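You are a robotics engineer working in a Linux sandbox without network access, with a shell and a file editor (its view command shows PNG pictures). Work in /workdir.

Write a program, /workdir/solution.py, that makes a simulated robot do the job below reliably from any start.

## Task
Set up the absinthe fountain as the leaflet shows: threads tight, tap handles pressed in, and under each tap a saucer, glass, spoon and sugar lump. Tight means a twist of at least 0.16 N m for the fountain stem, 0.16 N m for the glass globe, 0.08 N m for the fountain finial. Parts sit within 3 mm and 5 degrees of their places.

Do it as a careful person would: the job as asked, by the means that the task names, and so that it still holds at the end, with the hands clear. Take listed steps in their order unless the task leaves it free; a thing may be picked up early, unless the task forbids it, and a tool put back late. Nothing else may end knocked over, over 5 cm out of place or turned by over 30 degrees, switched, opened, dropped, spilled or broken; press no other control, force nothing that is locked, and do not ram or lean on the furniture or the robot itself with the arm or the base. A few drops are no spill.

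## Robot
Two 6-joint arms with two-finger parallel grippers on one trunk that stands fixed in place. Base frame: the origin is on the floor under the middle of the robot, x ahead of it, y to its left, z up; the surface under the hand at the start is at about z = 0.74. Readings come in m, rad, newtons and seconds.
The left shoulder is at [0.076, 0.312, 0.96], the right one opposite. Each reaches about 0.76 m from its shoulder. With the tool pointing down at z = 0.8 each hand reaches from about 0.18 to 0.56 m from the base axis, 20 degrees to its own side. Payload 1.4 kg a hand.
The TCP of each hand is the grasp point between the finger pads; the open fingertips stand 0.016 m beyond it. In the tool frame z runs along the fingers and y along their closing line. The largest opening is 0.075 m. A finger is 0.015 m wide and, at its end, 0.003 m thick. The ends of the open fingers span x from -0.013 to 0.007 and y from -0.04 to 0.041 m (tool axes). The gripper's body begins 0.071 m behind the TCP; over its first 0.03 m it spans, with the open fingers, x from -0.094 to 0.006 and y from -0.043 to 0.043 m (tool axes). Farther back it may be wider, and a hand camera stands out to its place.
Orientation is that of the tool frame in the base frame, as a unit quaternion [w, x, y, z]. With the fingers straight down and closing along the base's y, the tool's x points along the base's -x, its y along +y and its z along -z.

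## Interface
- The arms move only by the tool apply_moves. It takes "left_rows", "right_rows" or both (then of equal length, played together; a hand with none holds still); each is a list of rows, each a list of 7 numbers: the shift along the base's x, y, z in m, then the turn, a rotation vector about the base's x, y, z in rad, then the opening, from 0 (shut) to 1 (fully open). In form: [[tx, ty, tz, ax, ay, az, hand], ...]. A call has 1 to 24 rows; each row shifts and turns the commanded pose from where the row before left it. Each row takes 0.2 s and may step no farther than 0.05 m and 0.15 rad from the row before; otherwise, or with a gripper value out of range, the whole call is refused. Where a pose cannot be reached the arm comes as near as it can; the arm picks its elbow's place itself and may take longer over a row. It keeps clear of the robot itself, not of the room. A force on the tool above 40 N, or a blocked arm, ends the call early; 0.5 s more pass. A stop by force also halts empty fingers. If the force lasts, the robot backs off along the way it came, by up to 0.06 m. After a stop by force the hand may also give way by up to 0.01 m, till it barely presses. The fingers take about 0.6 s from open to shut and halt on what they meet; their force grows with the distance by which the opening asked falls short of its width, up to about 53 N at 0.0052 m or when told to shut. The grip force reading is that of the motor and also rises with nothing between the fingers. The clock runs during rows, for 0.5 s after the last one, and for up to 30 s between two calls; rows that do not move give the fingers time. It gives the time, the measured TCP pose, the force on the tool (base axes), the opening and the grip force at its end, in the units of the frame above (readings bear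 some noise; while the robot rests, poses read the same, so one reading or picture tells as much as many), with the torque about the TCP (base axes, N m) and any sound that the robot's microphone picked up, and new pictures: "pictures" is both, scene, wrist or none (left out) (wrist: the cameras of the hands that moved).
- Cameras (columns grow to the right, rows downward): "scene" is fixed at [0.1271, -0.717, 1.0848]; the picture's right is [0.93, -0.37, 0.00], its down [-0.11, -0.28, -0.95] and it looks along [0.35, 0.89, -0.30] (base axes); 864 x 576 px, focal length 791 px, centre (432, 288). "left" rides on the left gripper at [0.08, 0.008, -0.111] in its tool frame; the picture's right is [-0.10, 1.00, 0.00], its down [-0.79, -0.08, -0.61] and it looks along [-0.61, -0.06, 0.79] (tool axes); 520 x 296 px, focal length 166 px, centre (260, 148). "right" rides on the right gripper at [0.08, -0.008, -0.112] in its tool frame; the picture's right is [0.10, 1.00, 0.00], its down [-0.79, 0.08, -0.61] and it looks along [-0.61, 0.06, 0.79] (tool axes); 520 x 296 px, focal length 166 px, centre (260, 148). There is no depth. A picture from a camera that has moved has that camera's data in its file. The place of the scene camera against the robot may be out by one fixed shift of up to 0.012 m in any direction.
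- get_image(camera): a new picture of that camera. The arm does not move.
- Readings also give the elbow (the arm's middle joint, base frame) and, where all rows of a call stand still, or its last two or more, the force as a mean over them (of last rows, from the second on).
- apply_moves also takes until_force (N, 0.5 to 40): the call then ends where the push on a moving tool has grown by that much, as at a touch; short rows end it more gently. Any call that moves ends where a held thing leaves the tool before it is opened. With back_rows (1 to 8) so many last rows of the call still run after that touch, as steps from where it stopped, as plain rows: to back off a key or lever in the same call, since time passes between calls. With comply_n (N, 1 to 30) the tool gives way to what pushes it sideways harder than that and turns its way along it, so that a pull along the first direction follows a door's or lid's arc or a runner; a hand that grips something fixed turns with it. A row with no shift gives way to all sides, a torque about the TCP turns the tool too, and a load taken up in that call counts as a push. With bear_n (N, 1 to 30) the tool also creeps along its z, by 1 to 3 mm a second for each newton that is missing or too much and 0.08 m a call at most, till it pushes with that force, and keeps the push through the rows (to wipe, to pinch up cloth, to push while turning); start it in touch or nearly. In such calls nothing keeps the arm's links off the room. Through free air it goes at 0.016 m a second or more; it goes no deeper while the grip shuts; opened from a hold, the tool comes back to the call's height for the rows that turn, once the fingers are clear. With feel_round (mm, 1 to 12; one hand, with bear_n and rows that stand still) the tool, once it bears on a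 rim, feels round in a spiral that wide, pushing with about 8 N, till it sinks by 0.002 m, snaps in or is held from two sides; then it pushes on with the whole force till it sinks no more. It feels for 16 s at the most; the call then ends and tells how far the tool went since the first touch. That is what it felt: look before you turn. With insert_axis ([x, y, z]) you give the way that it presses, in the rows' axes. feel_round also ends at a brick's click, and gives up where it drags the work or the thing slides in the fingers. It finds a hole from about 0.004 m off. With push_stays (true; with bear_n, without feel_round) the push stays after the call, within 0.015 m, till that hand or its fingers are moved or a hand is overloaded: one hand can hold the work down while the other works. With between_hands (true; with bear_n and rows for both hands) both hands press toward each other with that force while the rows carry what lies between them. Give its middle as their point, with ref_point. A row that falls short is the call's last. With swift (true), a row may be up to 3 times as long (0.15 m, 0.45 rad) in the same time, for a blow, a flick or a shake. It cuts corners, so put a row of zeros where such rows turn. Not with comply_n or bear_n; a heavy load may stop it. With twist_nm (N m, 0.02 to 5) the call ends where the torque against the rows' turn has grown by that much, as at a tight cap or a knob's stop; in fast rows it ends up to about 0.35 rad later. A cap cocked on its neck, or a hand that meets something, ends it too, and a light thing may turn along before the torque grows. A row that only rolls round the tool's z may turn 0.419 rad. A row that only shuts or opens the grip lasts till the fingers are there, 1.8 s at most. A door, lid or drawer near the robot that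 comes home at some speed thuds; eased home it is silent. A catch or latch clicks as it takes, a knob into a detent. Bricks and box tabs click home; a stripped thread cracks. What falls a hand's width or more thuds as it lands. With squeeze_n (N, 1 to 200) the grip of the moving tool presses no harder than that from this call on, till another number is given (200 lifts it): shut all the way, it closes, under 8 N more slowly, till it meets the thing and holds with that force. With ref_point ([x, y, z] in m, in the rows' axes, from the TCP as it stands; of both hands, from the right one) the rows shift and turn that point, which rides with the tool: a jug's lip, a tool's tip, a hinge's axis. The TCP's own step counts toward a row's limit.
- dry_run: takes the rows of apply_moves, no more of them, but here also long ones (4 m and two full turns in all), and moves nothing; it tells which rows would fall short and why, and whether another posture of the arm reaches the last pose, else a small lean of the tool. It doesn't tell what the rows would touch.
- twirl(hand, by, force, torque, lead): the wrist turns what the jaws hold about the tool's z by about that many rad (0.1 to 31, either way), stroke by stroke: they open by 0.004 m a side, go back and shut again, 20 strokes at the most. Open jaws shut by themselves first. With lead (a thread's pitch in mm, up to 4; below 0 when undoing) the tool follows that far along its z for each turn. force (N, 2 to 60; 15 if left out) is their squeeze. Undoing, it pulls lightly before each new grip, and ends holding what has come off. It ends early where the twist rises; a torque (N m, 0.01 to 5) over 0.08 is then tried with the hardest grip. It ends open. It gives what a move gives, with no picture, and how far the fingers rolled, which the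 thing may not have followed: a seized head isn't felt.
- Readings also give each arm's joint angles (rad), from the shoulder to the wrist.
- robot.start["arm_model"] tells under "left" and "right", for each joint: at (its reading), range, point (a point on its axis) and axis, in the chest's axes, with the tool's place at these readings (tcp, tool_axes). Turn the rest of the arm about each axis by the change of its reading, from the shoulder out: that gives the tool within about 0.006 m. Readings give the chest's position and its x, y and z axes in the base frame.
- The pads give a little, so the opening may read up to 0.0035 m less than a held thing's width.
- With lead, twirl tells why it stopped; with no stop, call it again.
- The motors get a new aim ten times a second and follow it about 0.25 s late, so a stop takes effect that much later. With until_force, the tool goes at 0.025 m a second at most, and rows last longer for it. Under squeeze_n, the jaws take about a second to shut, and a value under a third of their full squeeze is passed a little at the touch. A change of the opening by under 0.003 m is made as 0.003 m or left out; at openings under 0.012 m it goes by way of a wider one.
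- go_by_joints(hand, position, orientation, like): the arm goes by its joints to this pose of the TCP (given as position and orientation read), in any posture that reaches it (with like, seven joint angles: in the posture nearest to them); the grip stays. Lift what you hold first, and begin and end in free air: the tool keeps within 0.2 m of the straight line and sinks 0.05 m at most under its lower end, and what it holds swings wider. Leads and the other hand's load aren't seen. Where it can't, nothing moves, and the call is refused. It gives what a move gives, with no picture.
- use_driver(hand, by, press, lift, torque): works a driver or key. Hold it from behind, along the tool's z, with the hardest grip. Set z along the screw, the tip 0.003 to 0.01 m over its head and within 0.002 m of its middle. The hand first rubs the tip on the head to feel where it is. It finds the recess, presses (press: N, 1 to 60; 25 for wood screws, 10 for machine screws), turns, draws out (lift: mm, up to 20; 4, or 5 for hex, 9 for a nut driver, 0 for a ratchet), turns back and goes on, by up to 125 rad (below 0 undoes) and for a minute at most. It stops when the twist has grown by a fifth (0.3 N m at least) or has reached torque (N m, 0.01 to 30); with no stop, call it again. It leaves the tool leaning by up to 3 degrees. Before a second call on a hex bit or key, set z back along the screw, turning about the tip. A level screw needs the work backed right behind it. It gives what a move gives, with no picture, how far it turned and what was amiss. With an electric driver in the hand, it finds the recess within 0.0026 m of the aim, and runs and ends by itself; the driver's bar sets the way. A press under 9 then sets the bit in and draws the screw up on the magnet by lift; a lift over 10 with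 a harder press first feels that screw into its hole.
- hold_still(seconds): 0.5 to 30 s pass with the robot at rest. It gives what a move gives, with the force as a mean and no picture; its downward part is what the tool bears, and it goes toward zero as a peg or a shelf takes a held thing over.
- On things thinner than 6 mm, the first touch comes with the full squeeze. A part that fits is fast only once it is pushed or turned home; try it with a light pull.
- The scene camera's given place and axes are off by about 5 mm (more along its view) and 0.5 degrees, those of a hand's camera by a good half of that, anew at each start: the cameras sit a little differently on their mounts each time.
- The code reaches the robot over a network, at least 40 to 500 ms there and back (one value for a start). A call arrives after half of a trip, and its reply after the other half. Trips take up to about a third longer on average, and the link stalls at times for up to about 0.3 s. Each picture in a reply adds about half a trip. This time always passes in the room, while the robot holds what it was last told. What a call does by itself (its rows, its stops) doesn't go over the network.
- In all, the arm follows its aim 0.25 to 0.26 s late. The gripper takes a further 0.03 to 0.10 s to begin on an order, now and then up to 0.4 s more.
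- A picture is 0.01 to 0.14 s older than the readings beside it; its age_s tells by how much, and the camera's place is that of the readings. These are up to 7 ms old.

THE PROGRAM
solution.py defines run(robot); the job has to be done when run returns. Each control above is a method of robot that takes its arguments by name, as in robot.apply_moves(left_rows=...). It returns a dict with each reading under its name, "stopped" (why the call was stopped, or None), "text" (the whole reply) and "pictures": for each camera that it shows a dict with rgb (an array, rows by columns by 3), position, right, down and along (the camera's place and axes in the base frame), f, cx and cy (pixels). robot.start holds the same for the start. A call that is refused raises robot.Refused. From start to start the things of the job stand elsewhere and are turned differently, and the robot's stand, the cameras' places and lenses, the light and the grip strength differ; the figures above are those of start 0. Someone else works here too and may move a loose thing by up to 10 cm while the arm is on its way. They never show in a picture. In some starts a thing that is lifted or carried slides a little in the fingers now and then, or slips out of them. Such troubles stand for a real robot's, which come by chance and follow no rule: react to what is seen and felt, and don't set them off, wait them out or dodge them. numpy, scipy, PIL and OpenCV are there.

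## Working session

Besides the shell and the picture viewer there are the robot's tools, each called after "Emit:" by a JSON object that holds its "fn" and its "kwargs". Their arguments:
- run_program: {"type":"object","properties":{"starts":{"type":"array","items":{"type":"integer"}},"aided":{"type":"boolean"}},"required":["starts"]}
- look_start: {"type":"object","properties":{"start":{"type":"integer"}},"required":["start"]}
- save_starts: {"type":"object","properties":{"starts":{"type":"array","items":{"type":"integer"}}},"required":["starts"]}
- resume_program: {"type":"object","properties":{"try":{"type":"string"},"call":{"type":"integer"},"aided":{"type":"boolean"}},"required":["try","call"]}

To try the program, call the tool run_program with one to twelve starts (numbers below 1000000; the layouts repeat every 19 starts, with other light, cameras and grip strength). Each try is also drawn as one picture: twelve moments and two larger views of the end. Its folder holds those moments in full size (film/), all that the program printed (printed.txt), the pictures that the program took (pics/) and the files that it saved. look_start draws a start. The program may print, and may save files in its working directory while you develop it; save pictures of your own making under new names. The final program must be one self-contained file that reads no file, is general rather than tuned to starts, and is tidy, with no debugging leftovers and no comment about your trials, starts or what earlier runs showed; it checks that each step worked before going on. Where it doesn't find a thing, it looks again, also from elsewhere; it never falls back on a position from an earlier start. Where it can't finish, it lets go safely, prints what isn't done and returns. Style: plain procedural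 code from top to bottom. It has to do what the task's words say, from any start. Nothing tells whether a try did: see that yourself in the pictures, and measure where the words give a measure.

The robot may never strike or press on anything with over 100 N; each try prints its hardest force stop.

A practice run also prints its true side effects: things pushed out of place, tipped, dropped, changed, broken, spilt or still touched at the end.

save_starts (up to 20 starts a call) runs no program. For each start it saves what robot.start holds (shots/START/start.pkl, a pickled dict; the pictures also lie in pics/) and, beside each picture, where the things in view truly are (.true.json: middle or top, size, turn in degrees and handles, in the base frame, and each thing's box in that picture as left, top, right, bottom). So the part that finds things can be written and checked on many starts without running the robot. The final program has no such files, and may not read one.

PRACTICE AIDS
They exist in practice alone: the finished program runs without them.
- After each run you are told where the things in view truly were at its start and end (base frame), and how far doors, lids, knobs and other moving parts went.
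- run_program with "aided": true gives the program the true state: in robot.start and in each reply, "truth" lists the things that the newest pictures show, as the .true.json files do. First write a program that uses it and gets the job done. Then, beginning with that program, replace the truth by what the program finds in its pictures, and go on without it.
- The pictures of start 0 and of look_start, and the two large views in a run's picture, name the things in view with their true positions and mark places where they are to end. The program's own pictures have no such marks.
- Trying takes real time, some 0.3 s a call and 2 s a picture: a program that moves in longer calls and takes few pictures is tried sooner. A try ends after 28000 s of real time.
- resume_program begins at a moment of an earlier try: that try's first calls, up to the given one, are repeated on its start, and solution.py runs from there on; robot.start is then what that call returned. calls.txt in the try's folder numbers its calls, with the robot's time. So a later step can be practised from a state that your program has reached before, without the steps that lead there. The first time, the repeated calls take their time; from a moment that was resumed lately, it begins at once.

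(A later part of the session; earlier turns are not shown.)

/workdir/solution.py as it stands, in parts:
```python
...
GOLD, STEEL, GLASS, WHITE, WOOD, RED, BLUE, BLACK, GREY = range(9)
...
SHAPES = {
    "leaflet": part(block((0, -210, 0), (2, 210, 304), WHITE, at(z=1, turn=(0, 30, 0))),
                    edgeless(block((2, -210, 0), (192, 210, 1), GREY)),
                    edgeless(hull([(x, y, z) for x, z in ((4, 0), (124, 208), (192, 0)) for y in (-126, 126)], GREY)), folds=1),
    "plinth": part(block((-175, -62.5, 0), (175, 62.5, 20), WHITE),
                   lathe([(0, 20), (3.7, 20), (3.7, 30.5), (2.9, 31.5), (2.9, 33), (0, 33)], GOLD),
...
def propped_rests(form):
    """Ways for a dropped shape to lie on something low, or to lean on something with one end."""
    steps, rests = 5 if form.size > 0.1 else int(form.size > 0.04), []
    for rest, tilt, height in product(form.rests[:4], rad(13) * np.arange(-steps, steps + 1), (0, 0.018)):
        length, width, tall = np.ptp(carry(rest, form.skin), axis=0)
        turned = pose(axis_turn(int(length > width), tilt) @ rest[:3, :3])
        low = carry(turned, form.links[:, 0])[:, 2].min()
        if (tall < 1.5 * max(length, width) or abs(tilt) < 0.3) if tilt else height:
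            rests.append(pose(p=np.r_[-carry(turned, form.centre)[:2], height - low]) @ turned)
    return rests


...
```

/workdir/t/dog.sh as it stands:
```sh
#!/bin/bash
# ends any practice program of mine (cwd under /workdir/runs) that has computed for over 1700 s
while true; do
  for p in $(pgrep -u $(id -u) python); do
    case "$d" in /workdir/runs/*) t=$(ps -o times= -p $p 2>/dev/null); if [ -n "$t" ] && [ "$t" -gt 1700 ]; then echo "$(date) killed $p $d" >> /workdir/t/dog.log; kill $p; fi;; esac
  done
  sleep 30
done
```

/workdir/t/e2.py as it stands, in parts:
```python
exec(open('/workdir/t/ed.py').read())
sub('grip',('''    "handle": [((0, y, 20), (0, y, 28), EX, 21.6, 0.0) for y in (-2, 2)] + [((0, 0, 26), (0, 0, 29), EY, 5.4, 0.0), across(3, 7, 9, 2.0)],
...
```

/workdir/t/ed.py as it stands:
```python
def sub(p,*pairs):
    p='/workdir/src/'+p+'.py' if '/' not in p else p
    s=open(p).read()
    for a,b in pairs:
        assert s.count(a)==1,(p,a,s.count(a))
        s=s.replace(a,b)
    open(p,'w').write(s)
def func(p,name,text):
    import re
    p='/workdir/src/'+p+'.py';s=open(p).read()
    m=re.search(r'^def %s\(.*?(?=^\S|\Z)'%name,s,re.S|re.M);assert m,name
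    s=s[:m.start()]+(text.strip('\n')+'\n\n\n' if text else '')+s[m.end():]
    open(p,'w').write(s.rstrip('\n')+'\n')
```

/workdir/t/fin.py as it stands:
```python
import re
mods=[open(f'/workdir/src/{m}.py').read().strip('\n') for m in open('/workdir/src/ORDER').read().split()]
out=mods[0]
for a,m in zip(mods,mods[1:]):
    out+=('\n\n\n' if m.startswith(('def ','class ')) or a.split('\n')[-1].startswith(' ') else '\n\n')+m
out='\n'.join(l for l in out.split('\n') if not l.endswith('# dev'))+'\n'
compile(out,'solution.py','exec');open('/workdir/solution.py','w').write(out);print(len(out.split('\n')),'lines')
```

Emit:
{"fn": "resume_program", "kwargs": {"try": "051_start92", "call": 168}}

```text
start 92: the program ran to its end; ended at 1067 s after 350 calls; force stops 0; side effects: none; picture: runs/053_start92/film.png
truly, at the start (base frame, m): marble plinth middle [0.493, 0.252, 0.756], turned -92.0 degrees; tap bar middle [0.344, 0.215, 0.777], turned -87.0 degrees; rubber washer middle [0.361, 0.429, 0.757], turned -119.0 degrees; ice guard middle [0.576, -0.24, 0.796], turned 158.0 degrees; fountain lid middle [0.49, -0.088, 0.758], turned 104.0 degrees; bistro saucer middle [0.381, 0.714, 0.75], turned 165.0 degrees; absinthe glass middle [0.666, 0.583, 0.802], turned 88.0 degrees; absinthe spoon middle [0.508, 0.591, 0.753], turned -168.0 degrees; sugar lump middle [0.368, -0.178, 0.752], turned -105.0 degrees; bistro saucer middle [0.534, 0.732, 0.75], turned -82.0 degrees; absinthe glass middle [0.671, 0.7, 0.802], turned 38.0 degrees; absinthe spoon middle [0.526, 0.513, 0.753], turned -168.0 degrees; sugar lump middle [0.368, -0.212, 0.752], turned -75.0 degrees; fountain stem middle [0.663, 0.488, 0.86], turned -76.0 degrees; glass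 globe middle [0.649, -0.074, 0.797], turned -22.0 degrees; fountain finial middle [0.75, -0.222, 0.751], turned 62.0 degrees
truly, at the end (base frame, m): marble plinth middle [0.493, 0.252, 0.756], turned -92.0 degrees; rubber washer middle [0.361, 0.429, 0.757], turned -119.0 degrees; ice guard middle [0.576, -0.24, 0.796], turned 158.0 degrees; fountain lid middle [0.49, -0.088, 0.758], turned 104.0 degrees; bistro saucer middle [0.381, 0.714, 0.75], turned 165.0 degrees; absinthe glass middle [0.666, 0.583, 0.802], turned 88.0 degrees; absinthe spoon middle [0.508, 0.591, 0.753], turned -168.0 degrees; sugar lump middle [0.368, -0.178, 0.752], turned -105.0 degrees; bistro saucer middle [0.534, 0.732, 0.75], turned -82.0 degrees; absinthe glass middle [0.671, 0.7, 0.802], turned 38.0 degrees; absinthe spoon middle [0.526, 0.513, 0.753], turned -168.0 degrees; sugar lump middle [0.368, -0.212, 0.752], turned -75.0 degrees; fountain stem middle [0.493, 0.252, 0.88], turned -83.0 degrees; glass globe middle [0.649, -0.074, 0.797], turned -22.0 degrees; fountain finial middle [0.75, -0.222, 0.751], turned 62.0 degrees; tap handle middle [0.345, 0.043, 0.748], turned 168.0 degrees
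```

```bash
cd /workdir; cp final_051.py solution.py; grep -v "stock \|leaflet d" runs/053_start92/log.txt | cut -c1-170 | head -50; cat runs/053_start92/printed.txt; grep "stock stem" runs/053_start92/log.txt
```

```text
  591   [0] propped 0.99 stem d[-0.1 0.  0.3] r[-0.  0.1 -0. ] sup [72 77 75 71 63 65 64] [242 135 145 176 210 164  87]
  591   [1] found 0.99 stem d[-0.1 0.  0.3] r[-0.  0.1 -0. ] sup [72 77 75 71 63 65 64] [242 135 145 176 210 164  87]
  591 checkpoint found call 120 cpu 84
  591 ===== stem left c1.0 at [ 0.   0.  92.4] w31/45 p72/24 to [485.1 252.2 760.5] final
  626   [2] place stem d[0.2 -1.  0.2] r[0. -0.1 0.1] sup [66] [222]
  629   [3] place stem d[0.6 0.3 0. ] r[-0.  0.3 -0.2] sup [66 67] [218 214]
  635   [4] place stem d[0.4 0.5 -0.1] r[-0.  0.1 0.1] sup [64 68 69] [218 222 186]
  639   shut, expected 30.8 F[-1.4  0.   0.3] M[-0.01, -0.02, -0.01] gap 30.6 grip 56
  643   [5] hold stem d[-0.1 -1.1 0.4] r[0.2 -0.2 -0.4] sup [71] [171]
  660   [6] hold stem d[0.1 -0.1 -0.5] r[0.  0.4 -0.1] sup [49 61] [210 174]
  660   [7] align stem d[-0.1 -0. -0. ] r[0. 0. -0.] sup [48 62] [215 175]
  660   [9] align plinth d[-1.  1.5 -0.7] r[-0.  0.  0.1] sup [57 64] [211 101]
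  672   [11] hold stem d[0.1 -0.1 0.8] r[0. 0. -0.] sup [54 59 63] [219 137 175]
  672   [12] align stem d[-0.1 0.1 0.1] r[-0. 0. 0.] sup [54 59 63] [221 139 172]
  672   [14] align plinth d[0.8 -0.5 -0.2] r[0.1 0.2 -0.1] sup [57 46 54] [210 256 151]
  686   dab [0. 0. 0.] [ 0.7  0.  -0. ] h 3.4 mouth 8.0 F[-0.4 -0.5 -3.6] M[-0.03, 0.03, -0.02] gap 30.6 grip 56
  688   at 0.0 push 0.0 [ 0.4 -0.6  1.4] F[-1.3 -0.6 -3.8] M[-0.04, 0.04, -0.03] gap 30.6 grip 57
  706   turned [ 1.1 -0.8  1. ] F[-0.4 -1.9  6.4] M[-0.08, 0.06, -0.03] gap 30.6 grip 56
  708   pulled [ 0.2 -0.6  0.8] F[ 0.7  0.6 -8.5] M[0.01, 0.06, -0.03] gap 30.6 grip 56
  711   handed [ 0.8 -1.9  1.1] F[ 0.7 -0.2  1.7] M[-0.07, 0.1, -0.01] gap 30.6 grip 56
  716 checkpoint stem_started call 168 cpu 90
  716 ===== tighten stem left c4.4 [  0.    0.  204.6] 15 pitch 60
  728   [16] place stem d[0.2 -0.5 0.6] r[-0. -0. -0.] sup [57] [210]
  734   [17] place stem d[-0.4 -0.4 0.6] r[0. -0. 0.] sup [56 56] [214 211]
  760   stroke 0.4 0.02 0.03 0.05 0.01 0.04 0.02 0.02 [-0.1 -0.5  1.2] F[-1.  -0.2  0.2] M[-0.03, 0.14, 0.02] gap 29.2 grip 44
  789   stroke 0.8 0.02 0.02 0.03 0.01 0.04 0.03 -0.01 0.04 [ 0.1  1.2 -0.6] F[-3.1  0.2 -0.7] M[0.05, -0.26, 0.02] gap 29.2 grip 45
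  817   stroke 1.2 0.04 0.05 0.05 0.03 0.02 0.06 0.07 -0.02 [0.1 1.1 0.3] F[-2.1 -0.3 -0.2] M[0.04, -0.02, -0.03] gap 29.2 grip 44
  846   stroke 1.6 -0.02 0.06 0.03 0.05 0.01 0.01 0.04 0.02 [0.  0.7 0.3] F[-1.8  0.2  0.2] M[0.02, -0.05, -0.04] gap 29.2 grip 45
  872   stroke 1.9 0.02 -0.05 0.06 0.01 0.03 0.03 -0.01 0.00 [-0.3  1.5 -0.9] F[-0.6 -0.7  0.6] M[-0.01, 0.11, 0.0] gap 29.2 grip 44
  896   stroke 2.3 0.00 0.03 0.03 0.04 0.01 -0.02 0.01 0.03 [ 0.2  0.4 -1.7] F[-2.6 -0.2  0. ] M[0.11, -0.18, 0.02] gap 29.2 grip 44
  928   stroke 2.7 0.03 -0.01 0.05 0.05 0.03 0.09 0.06 0.03 [ 0.4  1.1 -0.4] F[-2.3 -0.1  0.4] M[0.07, -0.23, -0.04] gap 29.2 grip 44
  953   stroke 3.1 0.03 -0.02 0.03 0.04 0.07 0.03 0.06 0.05 [ 0.5  1.2 -1.8] F[-2.7 -0.2 -0.1] M[-0.07, -0.26, 0.04] gap 29.2 grip 46
  982   stroke 3.5 0.05 0.07 0.07 0.04 0.07 0.08 0.02 0.06 [ 0.2  1.4 -0.6] F[-4.9 -2.3 -0.4] M[0.13, -0.27, 0.03] gap 29.2 grip 44
 1017   stroke 3.9 0.06 0.04 0.05 0.07 0.05 0.06 0.18 0.49 [-0.1 -1.3 -1. ] F[-0.5 -1.1  0.6] M[-0.01, 0.2, 0.48] gap 29.2 grip 44
 1031   stroke 3.9 0.49 0.34 [3.1 2.7 0.1] F[ 1.8 -0.5  2.5] M[0.1, 0.13, 0.31] gap 29.2 grip 56
 1040   [18] inspect stem d[0.1 0.3 1.7] r[0.2 -0.2 -0. ] sup [58] [222]
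 1040   [19] inspect plinth d[0.9 0.9 0.2] r[0. 0. 0.3] sup [60] [143]
 1040   off [-1.5 -1.8  2.7] 0.3 deg
 1062   [20] inspect stem d[0.8 -0.3 0.1] r[-0.1 -0.1 -0. ] sup [57 51 65 59] [220 173 229 193]
 1062   [22] inspect plinth d[1. -0.8 1. ] r[-0. -0. -0.] sup [63 58 67 62] [160 128 170 120]
 1062   off [-0.5 -0.4  0.4] 0.1 deg
 1062 checkpoint stem call 349 cpu 93
 1067 end cpu 93
  512   stock stem 0.12 [ 33.8  41.9 118.2]
```

View /workdir/runs/053_start92/film.png

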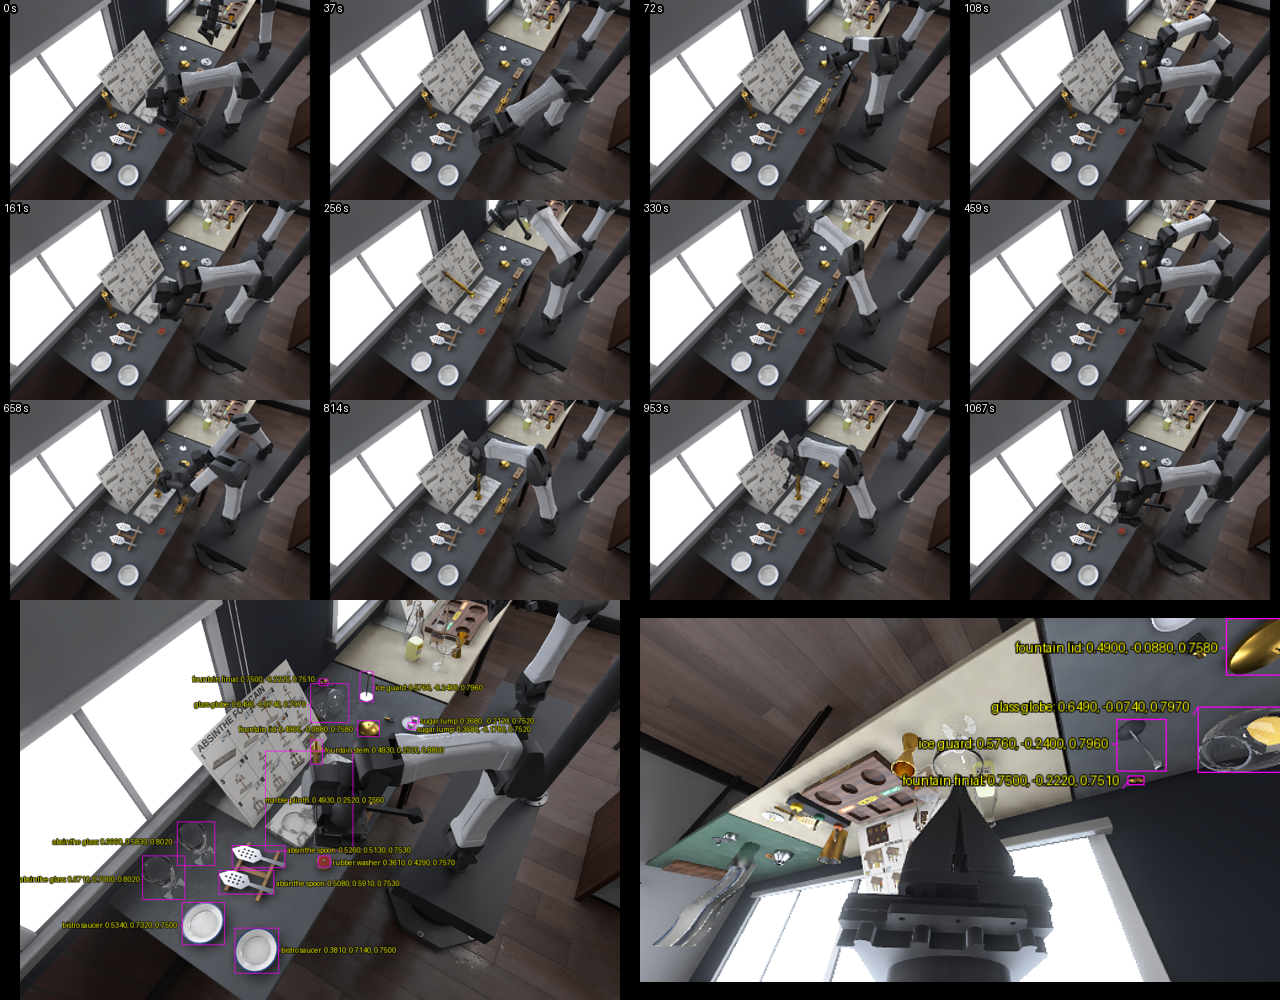

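```bash
cd /workdir; cat > /tmp/e3.py <<'E'
exec(open('/workdir/t/ed.py').read())
sub('find',('''steps, rests = 5 if form.size > 0.1 else int(form.size > 0.04), []''','''steps, rests = 5 if form.size > 0.1 and GLASS not in form.paints else int(form.size > 0.04), []'''))
E
python3 /tmp/e3.py; python3 t/fin.py; python3 /tmp/chk.py; cp solution.py final_054.py; rm -rf src_054; cp -r src src_054; diff final_051.py solution.py | grep -c '^[<>]'; grep -n "# dev\|log(\|note(\|checkpoint" solution.py; python3 -c "
import importlib.util,time
s=importlib.util.spec_from_file_location('s','solution.py');m=importlib.util.module_from_spec(s);s.loader.exec_module(m);print({k:len(m.propped_rests(m.SHAPES[k])) for k in m.HOLDS})"; df -h /workdir | tail -1; pgrep -af dog.sh
```

```text
2909 lines
unused ['_', 'run']
unused local paint_layers {'total'}
unused local paint_scan {'score'}
unused local edge_scan {'skip'}
dups []
2909 lines, longest 177
1819         runs = np.cumprod([np.roll(good, -k, 0) for k in range(18)], 0)
1820         effort = (runs * [np.roll(posture_cost(q, reach) + 0.6 * norm(torque[..., 3:], axis=-1), -k, 0) for k in range(18)]).max(0)
1821         costs = 60 / (runs.sum(0) + 0.1) + grips.cost[some] + effort
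1823             grip, count = grip_number(grips, some[k]), runs[:, start, k].sum()
2854             print(f"Trying the {name} again: {trouble}.")
2873             print(f"To be put right: {trouble}.")
2891             print(f"The {hand} hand is not at rest: {trouble}.")
2894 def run(robot):
2905         print(f"Stopped: {trouble}.")
2908     print("Not done: " + ", ".join(missing) + "." if missing else "The fountain is set up.")
78
1362:    cost, chosen = np.log(norm(ways, axis=1)), []
1415:        seen, depth = level_warp(view, np.dstack([np.log(view.rgb * view.balance + 10), open_view(view)]), xs, ys, 0)
1949:    cost = np.log(norm(ray, axis=1)) + np.abs(np.arcsin(ways[:, 2]) - rise) + 0.6 * norm(ray[:, :2] / ray[:, 2:] + (0, 0.33), axis=1) + 0.3 * posture_cost(q, reach)
{'stem': 26, 'bar': 84, 'washer': 2, 'globe': 20, 'handle': 3, 'guard': 10, 'lid': 10, 'crowned lid': 10, 'finial': 2, 'saucer': 10, 'glass': 15, 'spoon': 10, 'sugar': 2}
/dev/vda        252G   20G   62G  24% /
18285 bash /workdir/t/dog.sh
```

Emit:
{"fn": "run_program", "kwargs": {"starts": [102,103,104,105,106,107,108,109,110,111]}}

```text
start 102: the program ran to its end; ended at 3482 s after 1974 calls; force stops 0; side effects: none; picture: runs/054_start102/film.png
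truly, at the start (base frame, m): marble plinth middle [0.377, 0.149, 0.756], turned -89.0 degrees; tap bar middle [0.269, 0.203, 0.777], turned -88.0 degrees; rubber washer middle [0.281, 0.442, 0.757], turned -88.0 degrees; ice guard middle [0.379, -0.206, 0.796], turned 140.0 degrees; fountain lid middle [0.403, -0.087, 0.758], turned -84.0 degrees; bistro saucer middle [0.298, 0.659, 0.75], turned 92.0 degrees; absinthe glass middle [0.596, 0.569, 0.802], turned -106.0 degrees; absinthe spoon middle [0.411, 0.517, 0.753], turned 179.0 degrees; sugar lump middle [0.272, -0.257, 0.752], turned -116.0 degrees; bistro saucer middle [0.444, 0.69, 0.75], turned -81.0 degrees; absinthe glass middle [0.584, 0.676, 0.802], turned -91.0 degrees; absinthe spoon middle [0.409, 0.437, 0.753], turned 179.0 degrees; sugar lump middle [0.266, -0.29, 0.752], turned -86.0 degrees; fountain stem middle [0.619, 0.447, 0.86], turned -122.0 degrees; glass globe middle [0.525, -0.212, 0.797], turned 170.0 degrees; fountain finial middle [0.627, -0.338, 0.751], turned -2.0 degrees
truly, at the end (base frame, m): marble plinth middle [0.374, 0.149, 0.756], turned -90.0 degrees; tap bar middle [0.374, 0.149, 0.975], turned -88.0 degrees; fountain lid middle [0.433, -0.05, 0.768], turned 64.0 degrees; bistro saucer middle [0.298, 0.659, 0.75], turned 92.0 degrees; absinthe glass middle [0.596, 0.569, 0.802], turned -106.0 degrees; absinthe spoon middle [0.411, 0.517, 0.753], turned 179.0 degrees; sugar lump middle [0.272, -0.257, 0.752], turned -116.0 degrees; bistro saucer middle [0.444, 0.69, 0.75], turned -81.0 degrees; absinthe glass middle [0.584, 0.676, 0.802], turned -91.0 degrees; absinthe spoon middle [0.409, 0.437, 0.753], turned 179.0 degrees; sugar lump middle [0.266, -0.29,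 0.752], turned -86.0 degrees; fountain stem middle [0.374, 0.149, 0.88], turned -146.0 degrees; glass globe middle [0.374, 0.149, 1.061], turned -131.0 degrees; fountain finial middle [0.447, -0.035, 0.752], turned 25.0 degrees; tap handle middle [0.377, 0.063, 0.996], turned 93.0 degrees; tap handle middle [0.371, 0.235, 0.996], turned 84.0 degrees
Trying the handle 1 again: the handle 1 sits off its place.
Trying the handle 2 again: a pose is out of the left arm's reach.
Trying the handle 2 again: the handle 2 sits off its place.
Trying the lid again: the lid slipped out of the fingers.
Trying the lid again: the lid cannot be gripped.
Trying the lid again: the lid cannot be gripped.
Trying the lid again: the lid cannot be gripped.
Trying the lid again: the lid cannot be gripped.
Trying the lid again: the lid cannot be gripped.
Trying the lid again: the lid cannot be gripped.
Trying the lid again: the lid cannot be gripped.
Trying the lid again: the lid cannot be gripped.
Trying the lid again: the lid cannot be gripped.
Stopped: the lid cannot be gripped.
Not done: lid, saucer 1, saucer 2, glass 1, glass 2, spoon 1, spoon 2, sugar 1, sugar 2.

start 103: the program ran to its end; ended at 4240 s after 2251 calls; force stops 0; side effects: none; picture: runs/054_start103/film.png
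truly, at the start (base frame, m): marble plinth middle [0.433, 0.307, 0.756], turned -93.0 degrees; tap bar middle [0.317, 0.251, 0.777], turned -91.0 degrees; rubber washer middle [0.308, 0.455, 0.757], turned -95.0 degrees; ice guard middle [0.601, -0.223, 0.796], turned -130.0 degrees; fountain lid middle [0.418, -0.005, 0.758], turned -23.0 degrees; bistro saucer middle [0.339, 0.783, 0.75], turned -159.0 degrees; absinthe glass middle [0.586, 0.697, 0.802], turned -91.0 degrees; absinthe spoon middle [0.439, 0.642, 0.753], turned -178.0 degrees; sugar lump middle [0.389, -0.139, 0.752], turned -77.0 degrees; bistro saucer middle [0.479, 0.772, 0.75], turned -89.0 degrees; absinthe glass middle [0.617, 0.788, 0.802], turned -1.0 degrees; absinthe spoon middle [0.441, 0.562, 0.753], turned -178.0 degrees; sugar lump middle [0.405, -0.169, 0.752], turned -47.0 degrees; fountain stem middle [0.654, 0.538, 0.76], turned -114.0 degrees; glass globe middle [0.633, -0.005, 0.81], turned -93.0 degrees; fountain finial middle [0.529, -0.046, 0.751], turned -145.0 degrees
truly, at the end (base frame, m): marble plinth middle [0.433, 0.307, 0.756], turned -93.0 degrees; tap bar middle [0.432, 0.307, 0.975], turned -93.0 degrees; fountain lid middle [0.433, 0.307, 1.142], turned -30.0 degrees; bistro saucer middle [0.425, 0.188, 0.765], turned 133.0 degrees; absinthe glass middle [0.426, 0.188, 0.822], turned -135.0 degrees; absinthe spoon middle [0.407, 0.427, 0.886], turned 177.0 degrees; sugar lump middle [0.439, 0.424, 0.895], turned 176.0 degrees; bistro saucer middle [0.437, 0.424, 0.765], turned -141.0 degrees; absinthe glass middle [0.438, 0.426, 0.822], turned -28.0 degrees; glass globe middle [0.433, 0.307, 1.061], turned -61.0 degrees; fountain finial middle [0.433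, 0.307, 1.168], turned 113.0 degrees; tap handle middle [0.427, 0.221, 0.996], turned 89.0 degrees; service coupe middle [0.35, -0.5, 0.799], turned -90.0 degrees; washer holder middle [0.308, 0.455, 0.751], turned -95.0 degrees; gold jigger middle [0.325, -0.61, 0.786], turned -90.0 degrees; lemon service bottle middle [0.475, -0.5, 0.825], turned -110.0 degrees
Trying the stem again: the stem lies otherwise than was thought.
Trying the stem again: the glass 1 has been moved.
Trying the stem again: the stem moved in the fingers.
Trying the finial again: the finial moved in the fingers.
To be put right: the sugar 1 sits off its place.
Trying the sugar 1 again: the sugar 1 sits off its place.
Trying the sugar 1 again: the sugar 1 moved in the fingers.
The fountain is set up.

start 104: the program ran to its end; ended at 4039 s after 2139 calls; force stops 0; side effects: none; picture: runs/054_start104/film.png
truly, at the start (base frame, m): marble plinth middle [0.428, 0.284, 0.756], turned 89.0 degrees; tap bar middle [0.32, 0.23, 0.777], turned -90.0 degrees; rubber washer middle [0.32, 0.455, 0.757], turned -90.0 degrees; ice guard middle [0.575, -0.257, 0.796], turned -54.0 degrees; fountain lid middle [0.47, -0.016, 0.758], turned -130.0 degrees; bistro saucer middle [0.326, 0.73, 0.75], turned 49.0 degrees; absinthe glass middle [0.612, 0.529, 0.802], turned -97.0 degrees; absinthe spoon middle [0.443, 0.6, 0.753], turned -180.0 degrees; sugar lump middle [0.33, -0.223, 0.752], turned -105.0 degrees; bistro saucer middle [0.485, 0.72, 0.75], turned -90.0 degrees; absinthe glass middle [0.619, 0.685, 0.802], turned -90.0 degrees; absinthe spoon middle [0.443, 0.52, 0.753], turned -180.0 degrees; sugar lump middle [0.33, -0.257, 0.752], turned -75.0 degrees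; fountain stem middle [0.616, 0.773, 0.755], turned 31.0 degrees; glass globe middle [0.652, -0.073, 0.797], turned -25.0 degrees; fountain finial middle [0.529, -0.117, 0.751], turned -162.0 degrees
truly, at the end (base frame, m): marble plinth middle [0.428, 0.284, 0.756], turned 89.0 degrees; tap bar middle [0.428, 0.285, 0.975], turned -92.0 degrees; rubber washer middle [0.428, 0.285, 0.99], turned -112.0 degrees; fountain lid middle [0.429, 0.283, 1.142], turned -129.0 degrees; bistro saucer middle [0.424, 0.167, 0.765], turned -52.0 degrees; absinthe glass middle [0.425, 0.166, 0.822], turned -76.0 degrees; absinthe spoon middle [0.394, 0.166, 0.886], turned 179.0 degrees; sugar lump middle [0.43, 0.403, 0.895], turned -4.0 degrees; bistro saucer middle [0.429, 0.402, 0.765], turned -141.0 degrees; absinthe glass middle [0.429, 0.402, 0.822], turned 143.0 degrees; absinthe spoon middle [0.398, 0.404, 0.886], turned 179.0 degrees; sugar lump middle [0.426, 0.166, 0.895], turned 88.0 degrees; fountain stem middle [0.428, 0.284, 0.88], turned 61.0 degrees; glass globe middle [0.428, 0.284, 1.061], turned 23.0 degrees; fountain finial middle [0.429, 0.283, 1.168], turned 151.0 degrees; tap handle middle [0.426, 0.199, 0.996], turned 88.0 degrees
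Trying the stem again: the stem moved in the fingers.
Trying the globe again: the globe slipped out of the fingers.
Trying the guard again: the guard sits off its place.
Trying the finial again: the finial is not where it was.
Trying the glass 1 again: a pose is out of the left arm's reach.
The fountain is set up.

start 105: the program ran to its end; ended at 5350 s after 3171 calls; force stops 0; side effects: none; picture: runs/054_start105/film.png
truly, at the start (base frame, m): marble plinth middle [0.444, 0.271, 0.756], turned -93.0 degrees; tap bar middle [0.304, 0.215, 0.777], turned -81.0 degrees; rubber washer middle [0.306, 0.407, 0.757], turned -93.0 degrees; ice guard middle [0.579, -0.04, 0.796], turned -151.0 degrees; fountain lid middle [0.531, -0.264, 0.758], turned 89.0 degrees; bistro saucer middle [0.289, 0.728, 0.75], turned -149.0 degrees; absinthe glass middle [0.618, 0.584, 0.802], turned -95.0 degrees; absinthe spoon middle [0.437, 0.597, 0.753], turned 178.0 degrees; sugar lump middle [0.335, -0.271, 0.752], turned -132.0 degrees; bistro saucer middle [0.46, 0.71, 0.75], turned -80.0 degrees; absinthe glass middle [0.638, 0.707, 0.802], turned 4.0 degrees; absinthe spoon middle [0.434, 0.517, 0.753], turned 178.0 degrees; sugar lump middle [0.32, -0.301, 0.752], turned -102.0 degrees; fountain stem middle [0.632, 0.477, 0.76], turned -124.0 degrees; glass globe middle [0.674, -0.231, 0.797], turned -157.0 degrees; fountain finial middle [0.467, -0.06, 0.751], turned -74.0 degrees
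truly, at the end (base frame, m): marble plinth middle [0.442, 0.272, 0.756], turned -94.0 degrees; tap bar middle [0.442, 0.272, 0.975], turned -93.0 degrees; rubber washer middle [0.443, 0.272, 0.99], turned -72.0 degrees; fountain lid middle [0.442, 0.271, 1.142], turned 114.0 degrees; bistro saucer middle [0.448, 0.389, 0.765], turned 83.0 degrees; absinthe glass middle [0.433, 0.154, 0.822], turned -180.0 degrees; absinthe spoon middle [0.419, 0.394, 0.886], turned 177.0 degrees; sugar lump middle [0.451, 0.392, 0.895], turned 87.0 degrees; bistro saucer middle [0.433, 0.154, 0.765], turned -123.0 degrees; absinthe glass middle [0.45, 0.39, 0.822], turned -21.0 degrees; absinthe spoon middle [0.402, 0.156, 0.886], turned 176.0 degrees; sugar lump middle [0.436, 0.155, 0.895], turned -4.0 degrees; fountain stem middle [0.442, 0.272, 0.88], turned 17.0 degrees; glass globe middle [0.442, 0.272, 1.061], turned -97.0 degrees; fountain finial middle [0.442, 0.271, 1.168], turned -140.0 degrees; tap handle middle [0.437, 0.186, 0.996], turned 88.0 degrees
Trying the stem again: the stem slipped out of the fingers.
Trying the stem again: the stem moved in the fingers.
Trying the stem again: the stem lies otherwise than was thought.
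Trying the washer again: the washer could not be reached.
Trying the handle 1 again: the handle 1 sits off its place.
Trying the handle 1 again: the handle 1 was not between the fingers.
Trying the handle 1 again: the handle 1 sits off its place.
Trying the handle 1 again: the handle 1 was not between the fingers.
Trying the handle 1 again: the handle 1 sits off its place.
Trying the lid again: the lid did not go in.
Trying the glass 2 again: the glass 2 sits off its place.
Trying the sugar 1 again: the sugar 1 is not where it was.
Trying the sugar 2 again: the sugar 2 is not where it was.
To be put right: the glass 1 sits off its place.
Trying the glass 1 again: the glass 1 sits off its place.
Trying the glass 1 again: the glass 1 sits off its place.
To be put right: the sugar 1 sits off its place.
The fountain is set up.

start 106: the program ran to its end; ended at 3991 s after 2402 calls; force stops 0; side effects: none; picture: runs/054_start106/film.png
truly, at the start (base frame, m): marble plinth middle [0.49, 0.243, 0.756], turned -93.0 degrees; tap bar middle [0.362, 0.273, 0.777], turned -89.0 degrees; rubber washer middle [0.367, 0.46, 0.757], turned -84.0 degrees; ice guard middle [0.535, -0.237, 0.796], turned -62.0 degrees; fountain lid middle [0.514, -0.111, 0.758], turned -9.0 degrees; bistro saucer middle [0.392, 0.762, 0.75], turned -178.0 degrees; absinthe glass middle [0.699, 0.625, 0.802], turned 16.0 degrees; absinthe spoon middle [0.481, 0.589, 0.753], turned -173.0 degrees; sugar lump middle [0.399, -0.267, 0.752], turned -111.0 degrees; bistro saucer middle [0.547, 0.727, 0.75], turned -100.0 degrees; absinthe glass middle [0.683, 0.747, 0.802], turned 125.0 degrees; absinthe spoon middle [0.49, 0.51, 0.753], turned -173.0 degrees; sugar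 lump middle [0.395, -0.301, 0.752], turned -81.0 degrees; fountain stem middle [0.666, 0.485, 0.76], turned -67.0 degrees; glass globe middle [0.668, -0.154, 0.797], turned 123.0 degrees; fountain finial middle [0.361, 0.067, 0.751], turned 95.0 degrees
truly, at the end (base frame, m): marble plinth middle [0.491, 0.243, 0.756], turned -93.0 degrees; tap bar middle [0.491, 0.242, 0.975], turned -94.0 degrees; fountain lid middle [0.489, 0.242, 1.142], turned 164.0 degrees; bistro saucer middle [0.485, 0.126, 0.765], turned 157.0 degrees; absinthe glass middle [0.495, 0.362, 0.822], turned -30.0 degrees; absinthe spoon middle [0.463, 0.362, 0.886], turned 178.0 degrees; sugar lump middle [0.494, 0.36, 0.895], turned -91.0 degrees; bistro saucer middle [0.496, 0.36, 0.765], turned -134.0 degrees; absinthe glass middle [0.483, 0.127, 0.822], turned 82.0 degrees; absinthe spoon middle [0.451, 0.127, 0.886], turned 177.0 degrees; sugar lump middle [0.482, 0.126, 0.895], turned -3.0 degrees; fountain stem middle [0.491, 0.243, 0.88], turned 177.0 degrees; glass globe middle [0.491, 0.243, 1.061], turned -148.0 degrees; fountain finial middle [0.489, 0.242, 1.168], turned -84.0 degrees; tap handle middle [0.485, 0.157, 0.996], turned 87.0 degrees; tap handle middle [0.496, 0.328, 0.996], turned 87.0 degrees
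Trying the globe again: the globe moved in the fingers.
Trying the globe again: the globe moved in the fingers.
Trying the globe again: the globe moved in the fingers.
Trying the globe again: the globe moved in the fingers.
Trying the globe again: the globe is not where it was.
Trying the globe again: the globe moved in the fingers.
Trying the globe again: the guard has been moved.
Trying the globe again: the globe is not where it was.
Trying the globe again: the globe lies otherwise than was thought.
Trying the glass 1 again: the glass 1 sits off its place.
Trying the glass 2 again: the glass 2 sits off its place.
Trying the spoon 2 again: the spoon 2 sits off its place.
The fountain is set up.

start 107: the program ran to its end; ended at 3420 s after 2141 calls; force stops 0; side effects: none; picture: runs/054_start107/film.png
truly, at the start (base frame, m): marble plinth middle [0.443, 0.315, 0.756], turned -95.0 degrees; tap bar middle [0.307, 0.236, 0.777], turned -85.0 degrees; rubber washer middle [0.316, 0.542, 0.757], turned -76.0 degrees; ice guard middle [0.477, 0.018, 0.796], turned -60.0 degrees; fountain lid middle [0.529, -0.241, 0.758], turned 3.0 degrees; bistro saucer middle [0.328, 0.778, 0.75], turned -99.0 degrees; absinthe glass middle [0.623, 0.646, 0.802], turned -74.0 degrees; absinthe spoon middle [0.445, 0.644, 0.753], turned -160.0 degrees; sugar lump middle [0.318, -0.15, 0.752], turned -110.0 degrees; bistro saucer middle [0.458, 0.781, 0.75], turned -93.0 degrees; absinthe glass middle [0.601, 0.778, 0.802], turned -36.0 degrees; absinthe spoon middle [0.473, 0.569, 0.753], turned -160.0 degrees; sugar lump middle [0.314, -0.184, 0.752], turned -80.0 degrees; fountain stem middle [0.581, 0.545, 0.76], turned -171.0 degrees; glass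 globe middle [0.599, -0.123, 0.797], turned 170.0 degrees; fountain finial middle [0.414, 0.02, 0.751], turned 82.0 degrees
truly, at the end (base frame, m): marble plinth middle [0.443, 0.315, 0.756], turned -96.0 degrees; tap bar middle [0.443, 0.314, 0.975], turned -94.0 degrees; rubber washer middle [0.443, 0.315, 0.99], turned -105.0 degrees; fountain lid middle [0.441, 0.315, 1.142], turned 2.0 degrees; bistro saucer middle [0.43, 0.197, 0.765], turned -170.0 degrees; absinthe glass middle [0.451, 0.433, 0.822], turned -104.0 degrees; absinthe spoon middle [0.42, 0.437, 0.886], turned 175.0 degrees; sugar lump middle [0.453, 0.435, 0.895], turned -4.0 degrees; bistro saucer middle [0.452, 0.432, 0.765], turned -127.0 degrees; absinthe glass middle [0.43, 0.198, 0.822], turned -81.0 degrees; absinthe spoon middle [0.4, 0.202, 0.886], turned 175.0 degrees; sugar lump middle [0.432, 0.198, 0.895], turned -95.0 degrees; fountain stem middle [0.443, 0.315, 0.88], turned 166.0 degrees; glass globe middle [0.443, 0.315, 1.061], turned -176.0 degrees; fountain finial middle [0.441, 0.315, 1.168], turned 107.0 degrees; tap handle middle [0.449, 0.4, 0.996], turned 85.0 degrees
Trying the spoon 2 again: the spoon 2 sits off its place.
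Trying the sugar 1 again: the sugar 1 sits off its place.
Trying the sugar 2 again: the sugar 2 sits off its place.
The fountain is set up.

start 108: the program ran to its end; ended at 3789 s after 2271 calls; force stops 0; side effects: none; picture: runs/054_start108/film.png
truly, at the start (base frame, m): marble plinth middle [0.388, 0.259, 0.756], turned -88.0 degrees; tap bar middle [0.262, 0.285, 0.777], turned -97.0 degrees; rubber washer middle [0.281, 0.514, 0.757], turned -80.0 degrees; ice guard middle [0.575, -0.282, 0.796], turned -77.0 degrees; fountain lid middle [0.349, 0.025, 0.758], turned 175.0 degrees; bistro saucer middle [0.298, 0.745, 0.75], turned -8.0 degrees; absinthe glass middle [0.566, 0.553, 0.802], turned -144.0 degrees; absinthe spoon middle [0.406, 0.583, 0.753], turned 178.0 degrees; sugar lump middle [0.275, -0.237, 0.752], turned -103.0 degrees; bistro saucer middle [0.445, 0.726, 0.75], turned -82.0 degrees; absinthe spoon middle [0.403, 0.504, 0.753], turned 178.0 degrees; sugar lump middle [0.276, -0.271, 0.752], turned -73.0 degrees; fountain stem middle [0.559, 0.695, 0.759], turned 27.0 degrees; glass globe middle [0.502, -0.112, 0.797], turned 62.0 degrees; fountain finial middle [0.413, -0.25, 0.751], turned 154.0 degrees; tap handle middle [0.244, -0.169, 0.748], turned 65.0 degrees
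truly, at the end (base frame, m): marble plinth middle [0.388, 0.259, 0.756], turned -89.0 degrees; tap bar middle [0.388, 0.259, 0.975], turned -90.0 degrees; rubber washer middle [0.388, 0.258, 0.99], turned -167.0 degrees; fountain lid middle [0.388, 0.259, 1.142], turned -170.0 degrees; bistro saucer middle [0.39, 0.139, 0.765], turned -86.0 degrees; absinthe glass middle [0.39, 0.14, 0.822], turned 168.0 degrees; absinthe spoon middle [0.357, 0.14, 0.886], turned -178.0 degrees; sugar lump middle [0.383, 0.377, 0.895], turned 2.0 degrees; bistro saucer middle [0.383, 0.376, 0.765], turned -137.0 degrees; absinthe glass middle [0.383, 0.377, 0.822], turned 43.0 degrees; absinthe spoon middle [0.352, 0.376, 0.886], turned -178.0 degrees; sugar lump middle [0.389, 0.141, 0.895], turned 91.0 degrees; fountain stem middle [0.388, 0.259, 0.88], turned 141.0 degrees; glass globe middle [0.388, 0.259, 1.061], turned 146.0 degrees; fountain finial middle [0.388, 0.259, 1.168], turned -138.0 degrees; tap handle middle [0.388, 0.345, 0.996], turned 91.0 degrees
Trying the stem again: a pose is out of the left arm's reach.
Trying the stem again: the stem is not where it was.
Trying the washer again: the saucer 1 has been moved.
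Trying the washer again: the glass 1 has been moved.
Trying the handle 2 again: the handle 2 sits off its place.
Trying the sugar 2 again: the sugar 2 sits off its place.
To be put right: the handle 1 sits off its place.
The fountain is set up.

start 109: the program ran to its end; ended at 4863 s after 2422 calls; force stops 0; side effects: none; picture: runs/054_start109/film.png
truly, at the start (base frame, m): marble plinth middle [0.389, 0.193, 0.756], turned -88.0 degrees; tap bar middle [0.268, 0.233, 0.777], turned -82.0 degrees; rubber washer middle [0.26, 0.42, 0.757], turned -92.0 degrees; ice guard middle [0.458, -0.213, 0.796], turned 141.0 degrees; fountain lid middle [0.39, -0.053, 0.758], turned -151.0 degrees; bistro saucer middle [0.324, 0.696, 0.75], turned -27.0 degrees; absinthe glass middle [0.57, 0.556, 0.802], turned -121.0 degrees; absinthe spoon middle [0.383, 0.534, 0.753], turned -176.0 degrees; sugar lump middle [0.367, -0.321, 0.752], turned -81.0 degrees; bistro saucer middle [0.483, 0.679, 0.75], turned -168.0 degrees; absinthe glass middle [0.612, 0.705, 0.802], turned -55.0 degrees; absinthe spoon middle [0.388, 0.454, 0.753], turned -176.0 degrees; sugar lump middle [0.381, -0.352, 0.752], turned -51.0 degrees; fountain stem middle [0.592, 0.435, 0.76], turned -130.0 degrees; glass globe middle [0.615, -0.187, 0.797], turned 145.0 degrees; fountain finial middle [0.379, -0.258, 0.751], turned 3.0 degrees
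truly, at the end (base frame, m): marble plinth middle [0.39, 0.192, 0.756], turned -88.0 degrees; tap bar middle [0.39, 0.192, 0.975], turned -87.0 degrees; rubber washer middle [0.39, 0.192, 0.99], turned -177.0 degrees; fountain lid middle [0.389, 0.193, 1.142], turned -147.0 degrees; bistro saucer middle [0.386, 0.312, 0.765], turned 179.0 degrees; absinthe glass middle [0.395, 0.075, 0.822], turned -157.0 degrees; absinthe spoon middle [0.364, 0.074, 0.886], turned -177.0 degrees; sugar lump middle [0.386, 0.311, 0.895], turned 91.0 degrees; bistro saucer middle [0.393, 0.075, 0.765], turned 135.0 degrees; absinthe glass middle [0.386, 0.312, 0.822], turned -128.0 degrees; absinthe spoon middle [0.354, 0.31, 0.886], turned -178.0 degrees; sugar lump middle [0.397, 0.074, 0.895], turned 94.0 degrees; fountain stem middle [0.39, 0.192, 0.88], turned 175.0 degrees; glass globe middle [0.39, 0.192, 1.061], turned -108.0 degrees; fountain finial middle [0.389, 0.193, 1.168], turned -39.0 degrees; tap handle middle [0.394, 0.106, 0.996], turned 91.0 degrees
Trying the stem again: the saucer 1 has been moved.
Trying the stem again: the stem is not where it was.
Trying the globe again: the globe was not between the fingers.
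Trying the handle 2 again: the handle 2 was not between the fingers.
Trying the handle 2 again: the handle 2 sits off its place.
Trying the handle 2 again: the handle 2 sits off its place.
Trying the handle 2 again: the handle 2 sits off its place.
Trying the finial again: the left arm was held up: fell short.
Trying the saucer 1 again: the saucer 1 lies otherwise than was thought.
Trying the sugar 1 again: the sugar 1 sits off its place.
Trying the sugar 1 again: the sugar 1 sits off its place.
The fountain is set up.

start 110: the program ran to its end; ended at 4244 s after 2407 calls; force stops 0; side effects: none; picture: runs/054_start110/film.png
truly, at the start (base frame, m): marble plinth middle [0.437, 0.319, 0.756], turned -94.0 degrees; tap bar middle [0.299, 0.215, 0.777], turned -92.0 degrees; rubber washer middle [0.303, 0.428, 0.757], turned -66.0 degrees; ice guard middle [0.636, -0.226, 0.796], turned -113.0 degrees; fountain lid middle [0.489, -0.096, 0.758], turned 95.0 degrees; bistro saucer middle [0.363, 0.786, 0.75], turned -97.0 degrees; absinthe glass middle [0.639, 0.63, 0.802], turned -154.0 degrees; absinthe spoon middle [0.422, 0.649, 0.753], turned -167.0 degrees; sugar lump middle [0.329, -0.117, 0.752], turned -116.0 degrees; bistro saucer middle [0.485, 0.77, 0.75], turned -90.0 degrees; absinthe glass middle [0.592, 0.776, 0.802], turned -81.0 degrees; absinthe spoon middle [0.441, 0.571, 0.753], turned -167.0 degrees; sugar lump middle [0.322, -0.15, 0.752], turned -86.0 degrees; fountain stem middle [0.667, 0.533, 0.86], turned -90.0 degrees; glass globe middle [0.666, -0.097, 0.797], turned -141.0 degrees; fountain finial middle [0.437, 0.026, 0.751], turned 75.0 degrees
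truly, at the end (base frame, m): marble plinth middle [0.437, 0.319, 0.756], turned -94.0 degrees; tap bar middle [0.438, 0.319, 0.975], turned -93.0 degrees; fountain lid middle [0.437, 0.321, 1.142], turned 103.0 degrees; bistro saucer middle [0.43, 0.2, 0.765], turned -172.0 degrees; absinthe glass middle [0.43, 0.202, 0.822], turned -154.0 degrees; absinthe spoon middle [0.414, 0.438, 0.886], turned 175.0 degrees; sugar lump middle [0.445, 0.437, 0.895], turned 84.0 degrees; bistro saucer middle [0.445, 0.437, 0.765], turned -148.0 degrees; absinthe glass middle [0.446, 0.437, 0.822], turned -109.0 degrees; absinthe spoon middle [0.398, 0.204, 0.886], turned 176.0 degrees; fountain stem middle [0.437, 0.319, 0.88], turned -83.0 degrees; glass globe middle [0.437, 0.319, 1.061], turned -154.0 degrees; fountain finial middle [0.437, 0.321, 1.168], turned 130.0 degrees; tap handle middle [0.433, 0.233, 0.996], turned 86.0 degrees; tap handle middle [0.443, 0.404, 0.996], turned 86.0 degrees; service coupe middle [0.35, -0.5, 0.799], turned -90.0 degrees
Trying the stem again: the stem did not go in.
Trying the finial again: the finial did not go in.
Trying the glass 2 again: the glass 2 sits off its place.
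Trying the sugar 2 again: the sugar 2 sits off its place.
Trying the sugar 2 again: the sugar 2 moved in the fingers.
The fountain is set up.

start 111: the program ran to its end; ended at 4554 s after 2842 calls; force stops 0; side effects: none; picture: runs/054_start111/film.png
truly, at the start (base frame, m): marble plinth middle [0.493, 0.252, 0.756], turned -92.0 degrees; tap bar middle [0.344, 0.215, 0.777], turned -87.0 degrees; rubber washer middle [0.361, 0.429, 0.757], turned -119.0 degrees; ice guard middle [0.576, -0.24, 0.796], turned 158.0 degrees; fountain lid middle [0.49, -0.088, 0.758], turned 104.0 degrees; bistro saucer middle [0.381, 0.714, 0.75], turned 165.0 degrees; absinthe glass middle [0.666, 0.583, 0.802], turned 88.0 degrees; absinthe spoon middle [0.508, 0.591, 0.753], turned -168.0 degrees; sugar lump middle [0.368, -0.178, 0.752], turned -105.0 degrees; bistro saucer middle [0.534, 0.732, 0.75], turned -82.0 degrees; absinthe glass middle [0.671, 0.7, 0.802], turned 38.0 degrees; absinthe spoon middle [0.526, 0.513, 0.753], turned -168.0 degrees; sugar lump middle [0.368, -0.212, 0.752], turned -75.0 degrees; fountain stem middle [0.663, 0.488, 0.86], turned -76.0 degrees; glass globe middle [0.649, -0.074, 0.797], turned -22.0 degrees; tap handle middle [0.345, 0.043, 0.748], turned 168.0 degrees
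truly, at the end (base frame, m): marble plinth middle [0.493, 0.252, 0.756], turned -92.0 degrees; tap bar middle [0.493, 0.252, 0.975], turned -91.0 degrees; fountain lid middle [0.493, 0.252, 1.142], turned 105.0 degrees; bistro saucer middle [0.489, 0.136, 0.765], turned 108.0 degrees; absinthe glass middle [0.498, 0.371, 0.822], turned 58.0 degrees; absinthe spoon middle [0.465, 0.37, 0.886], turned 178.0 degrees; sugar lump middle [0.498, 0.369, 0.895], turned -2.0 degrees; bistro saucer middle [0.496, 0.371, 0.765], turned -130.0 degrees; absinthe glass middle [0.49, 0.135, 0.822], turned -3.0 degrees; absinthe spoon middle [0.459, 0.137, 0.886], turned 177.0 degrees; sugar lump middle [0.49, 0.135, 0.895], turned -4.0 degrees; fountain stem middle [0.493, 0.252, 0.88], turned -83.0 degrees; glass globe middle [0.493, 0.252, 1.061], turned 15.0 degrees; fountain finial middle [0.493, 0.252, 1.168], turned -106.0 degrees; tap handle middle [0.494, 0.338, 0.996], turned 89.0 degrees; service coupe middle [0.4, -0.55, 0.799], turned -90.0 degrees
Trying the handle 2 again: the handle 2 sits off its place.
Trying the handle 2 again: the handle 2 sits off its place.
Trying the guard again: the guard did not go in.
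Trying the finial again: a pose is out of the right arm's reach.
Trying the glass 1 again: the glass 1 sits off its place.
To be put right: the spoon 1 sits off its place.
Trying the sugar 1 again: the sugar 1 moved in the fingers.
To be put right: the sugar 1 sits off its place.
The fountain is set up.
```

```bash
cd /workdir; cmp solution.py final_054.py && echo same; python -m py_compile solution.py && echo ok; ls runs/054_start102 runs/054_start105; tail -n 30 runs/054_start102/printed.txt
```

```text
same
ok
runs/054_start102:
calls.txt
film
film.png
pics
printed.txt
solution.py

runs/054_start105:
calls.txt
film
film.png
pics
printed.txt
solution.py
Trying the handle 1 again: the handle 1 sits off its place.
Trying the handle 2 again: a pose is out of the left arm's reach.
Trying the handle 2 again: the handle 2 sits off its place.
Trying the lid again: the lid slipped out of the fingers.
Trying the lid again: the lid cannot be gripped.
Trying the lid again: the lid cannot be gripped.
Trying the lid again: the lid cannot be gripped.
Trying the lid again: the lid cannot be gripped.
Trying the lid again: the lid cannot be gripped.
Trying the lid again: the lid cannot be gripped.
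Trying the lid again: the lid cannot be gripped.
Trying the lid again: the lid cannot be gripped.
Trying the lid again: the lid cannot be gripped.
Stopped: the lid cannot be gripped.
Not done: lid, saucer 1, saucer 2, glass 1, glass 2, spoon 1, spoon 2, sugar 1, sugar 2.
```

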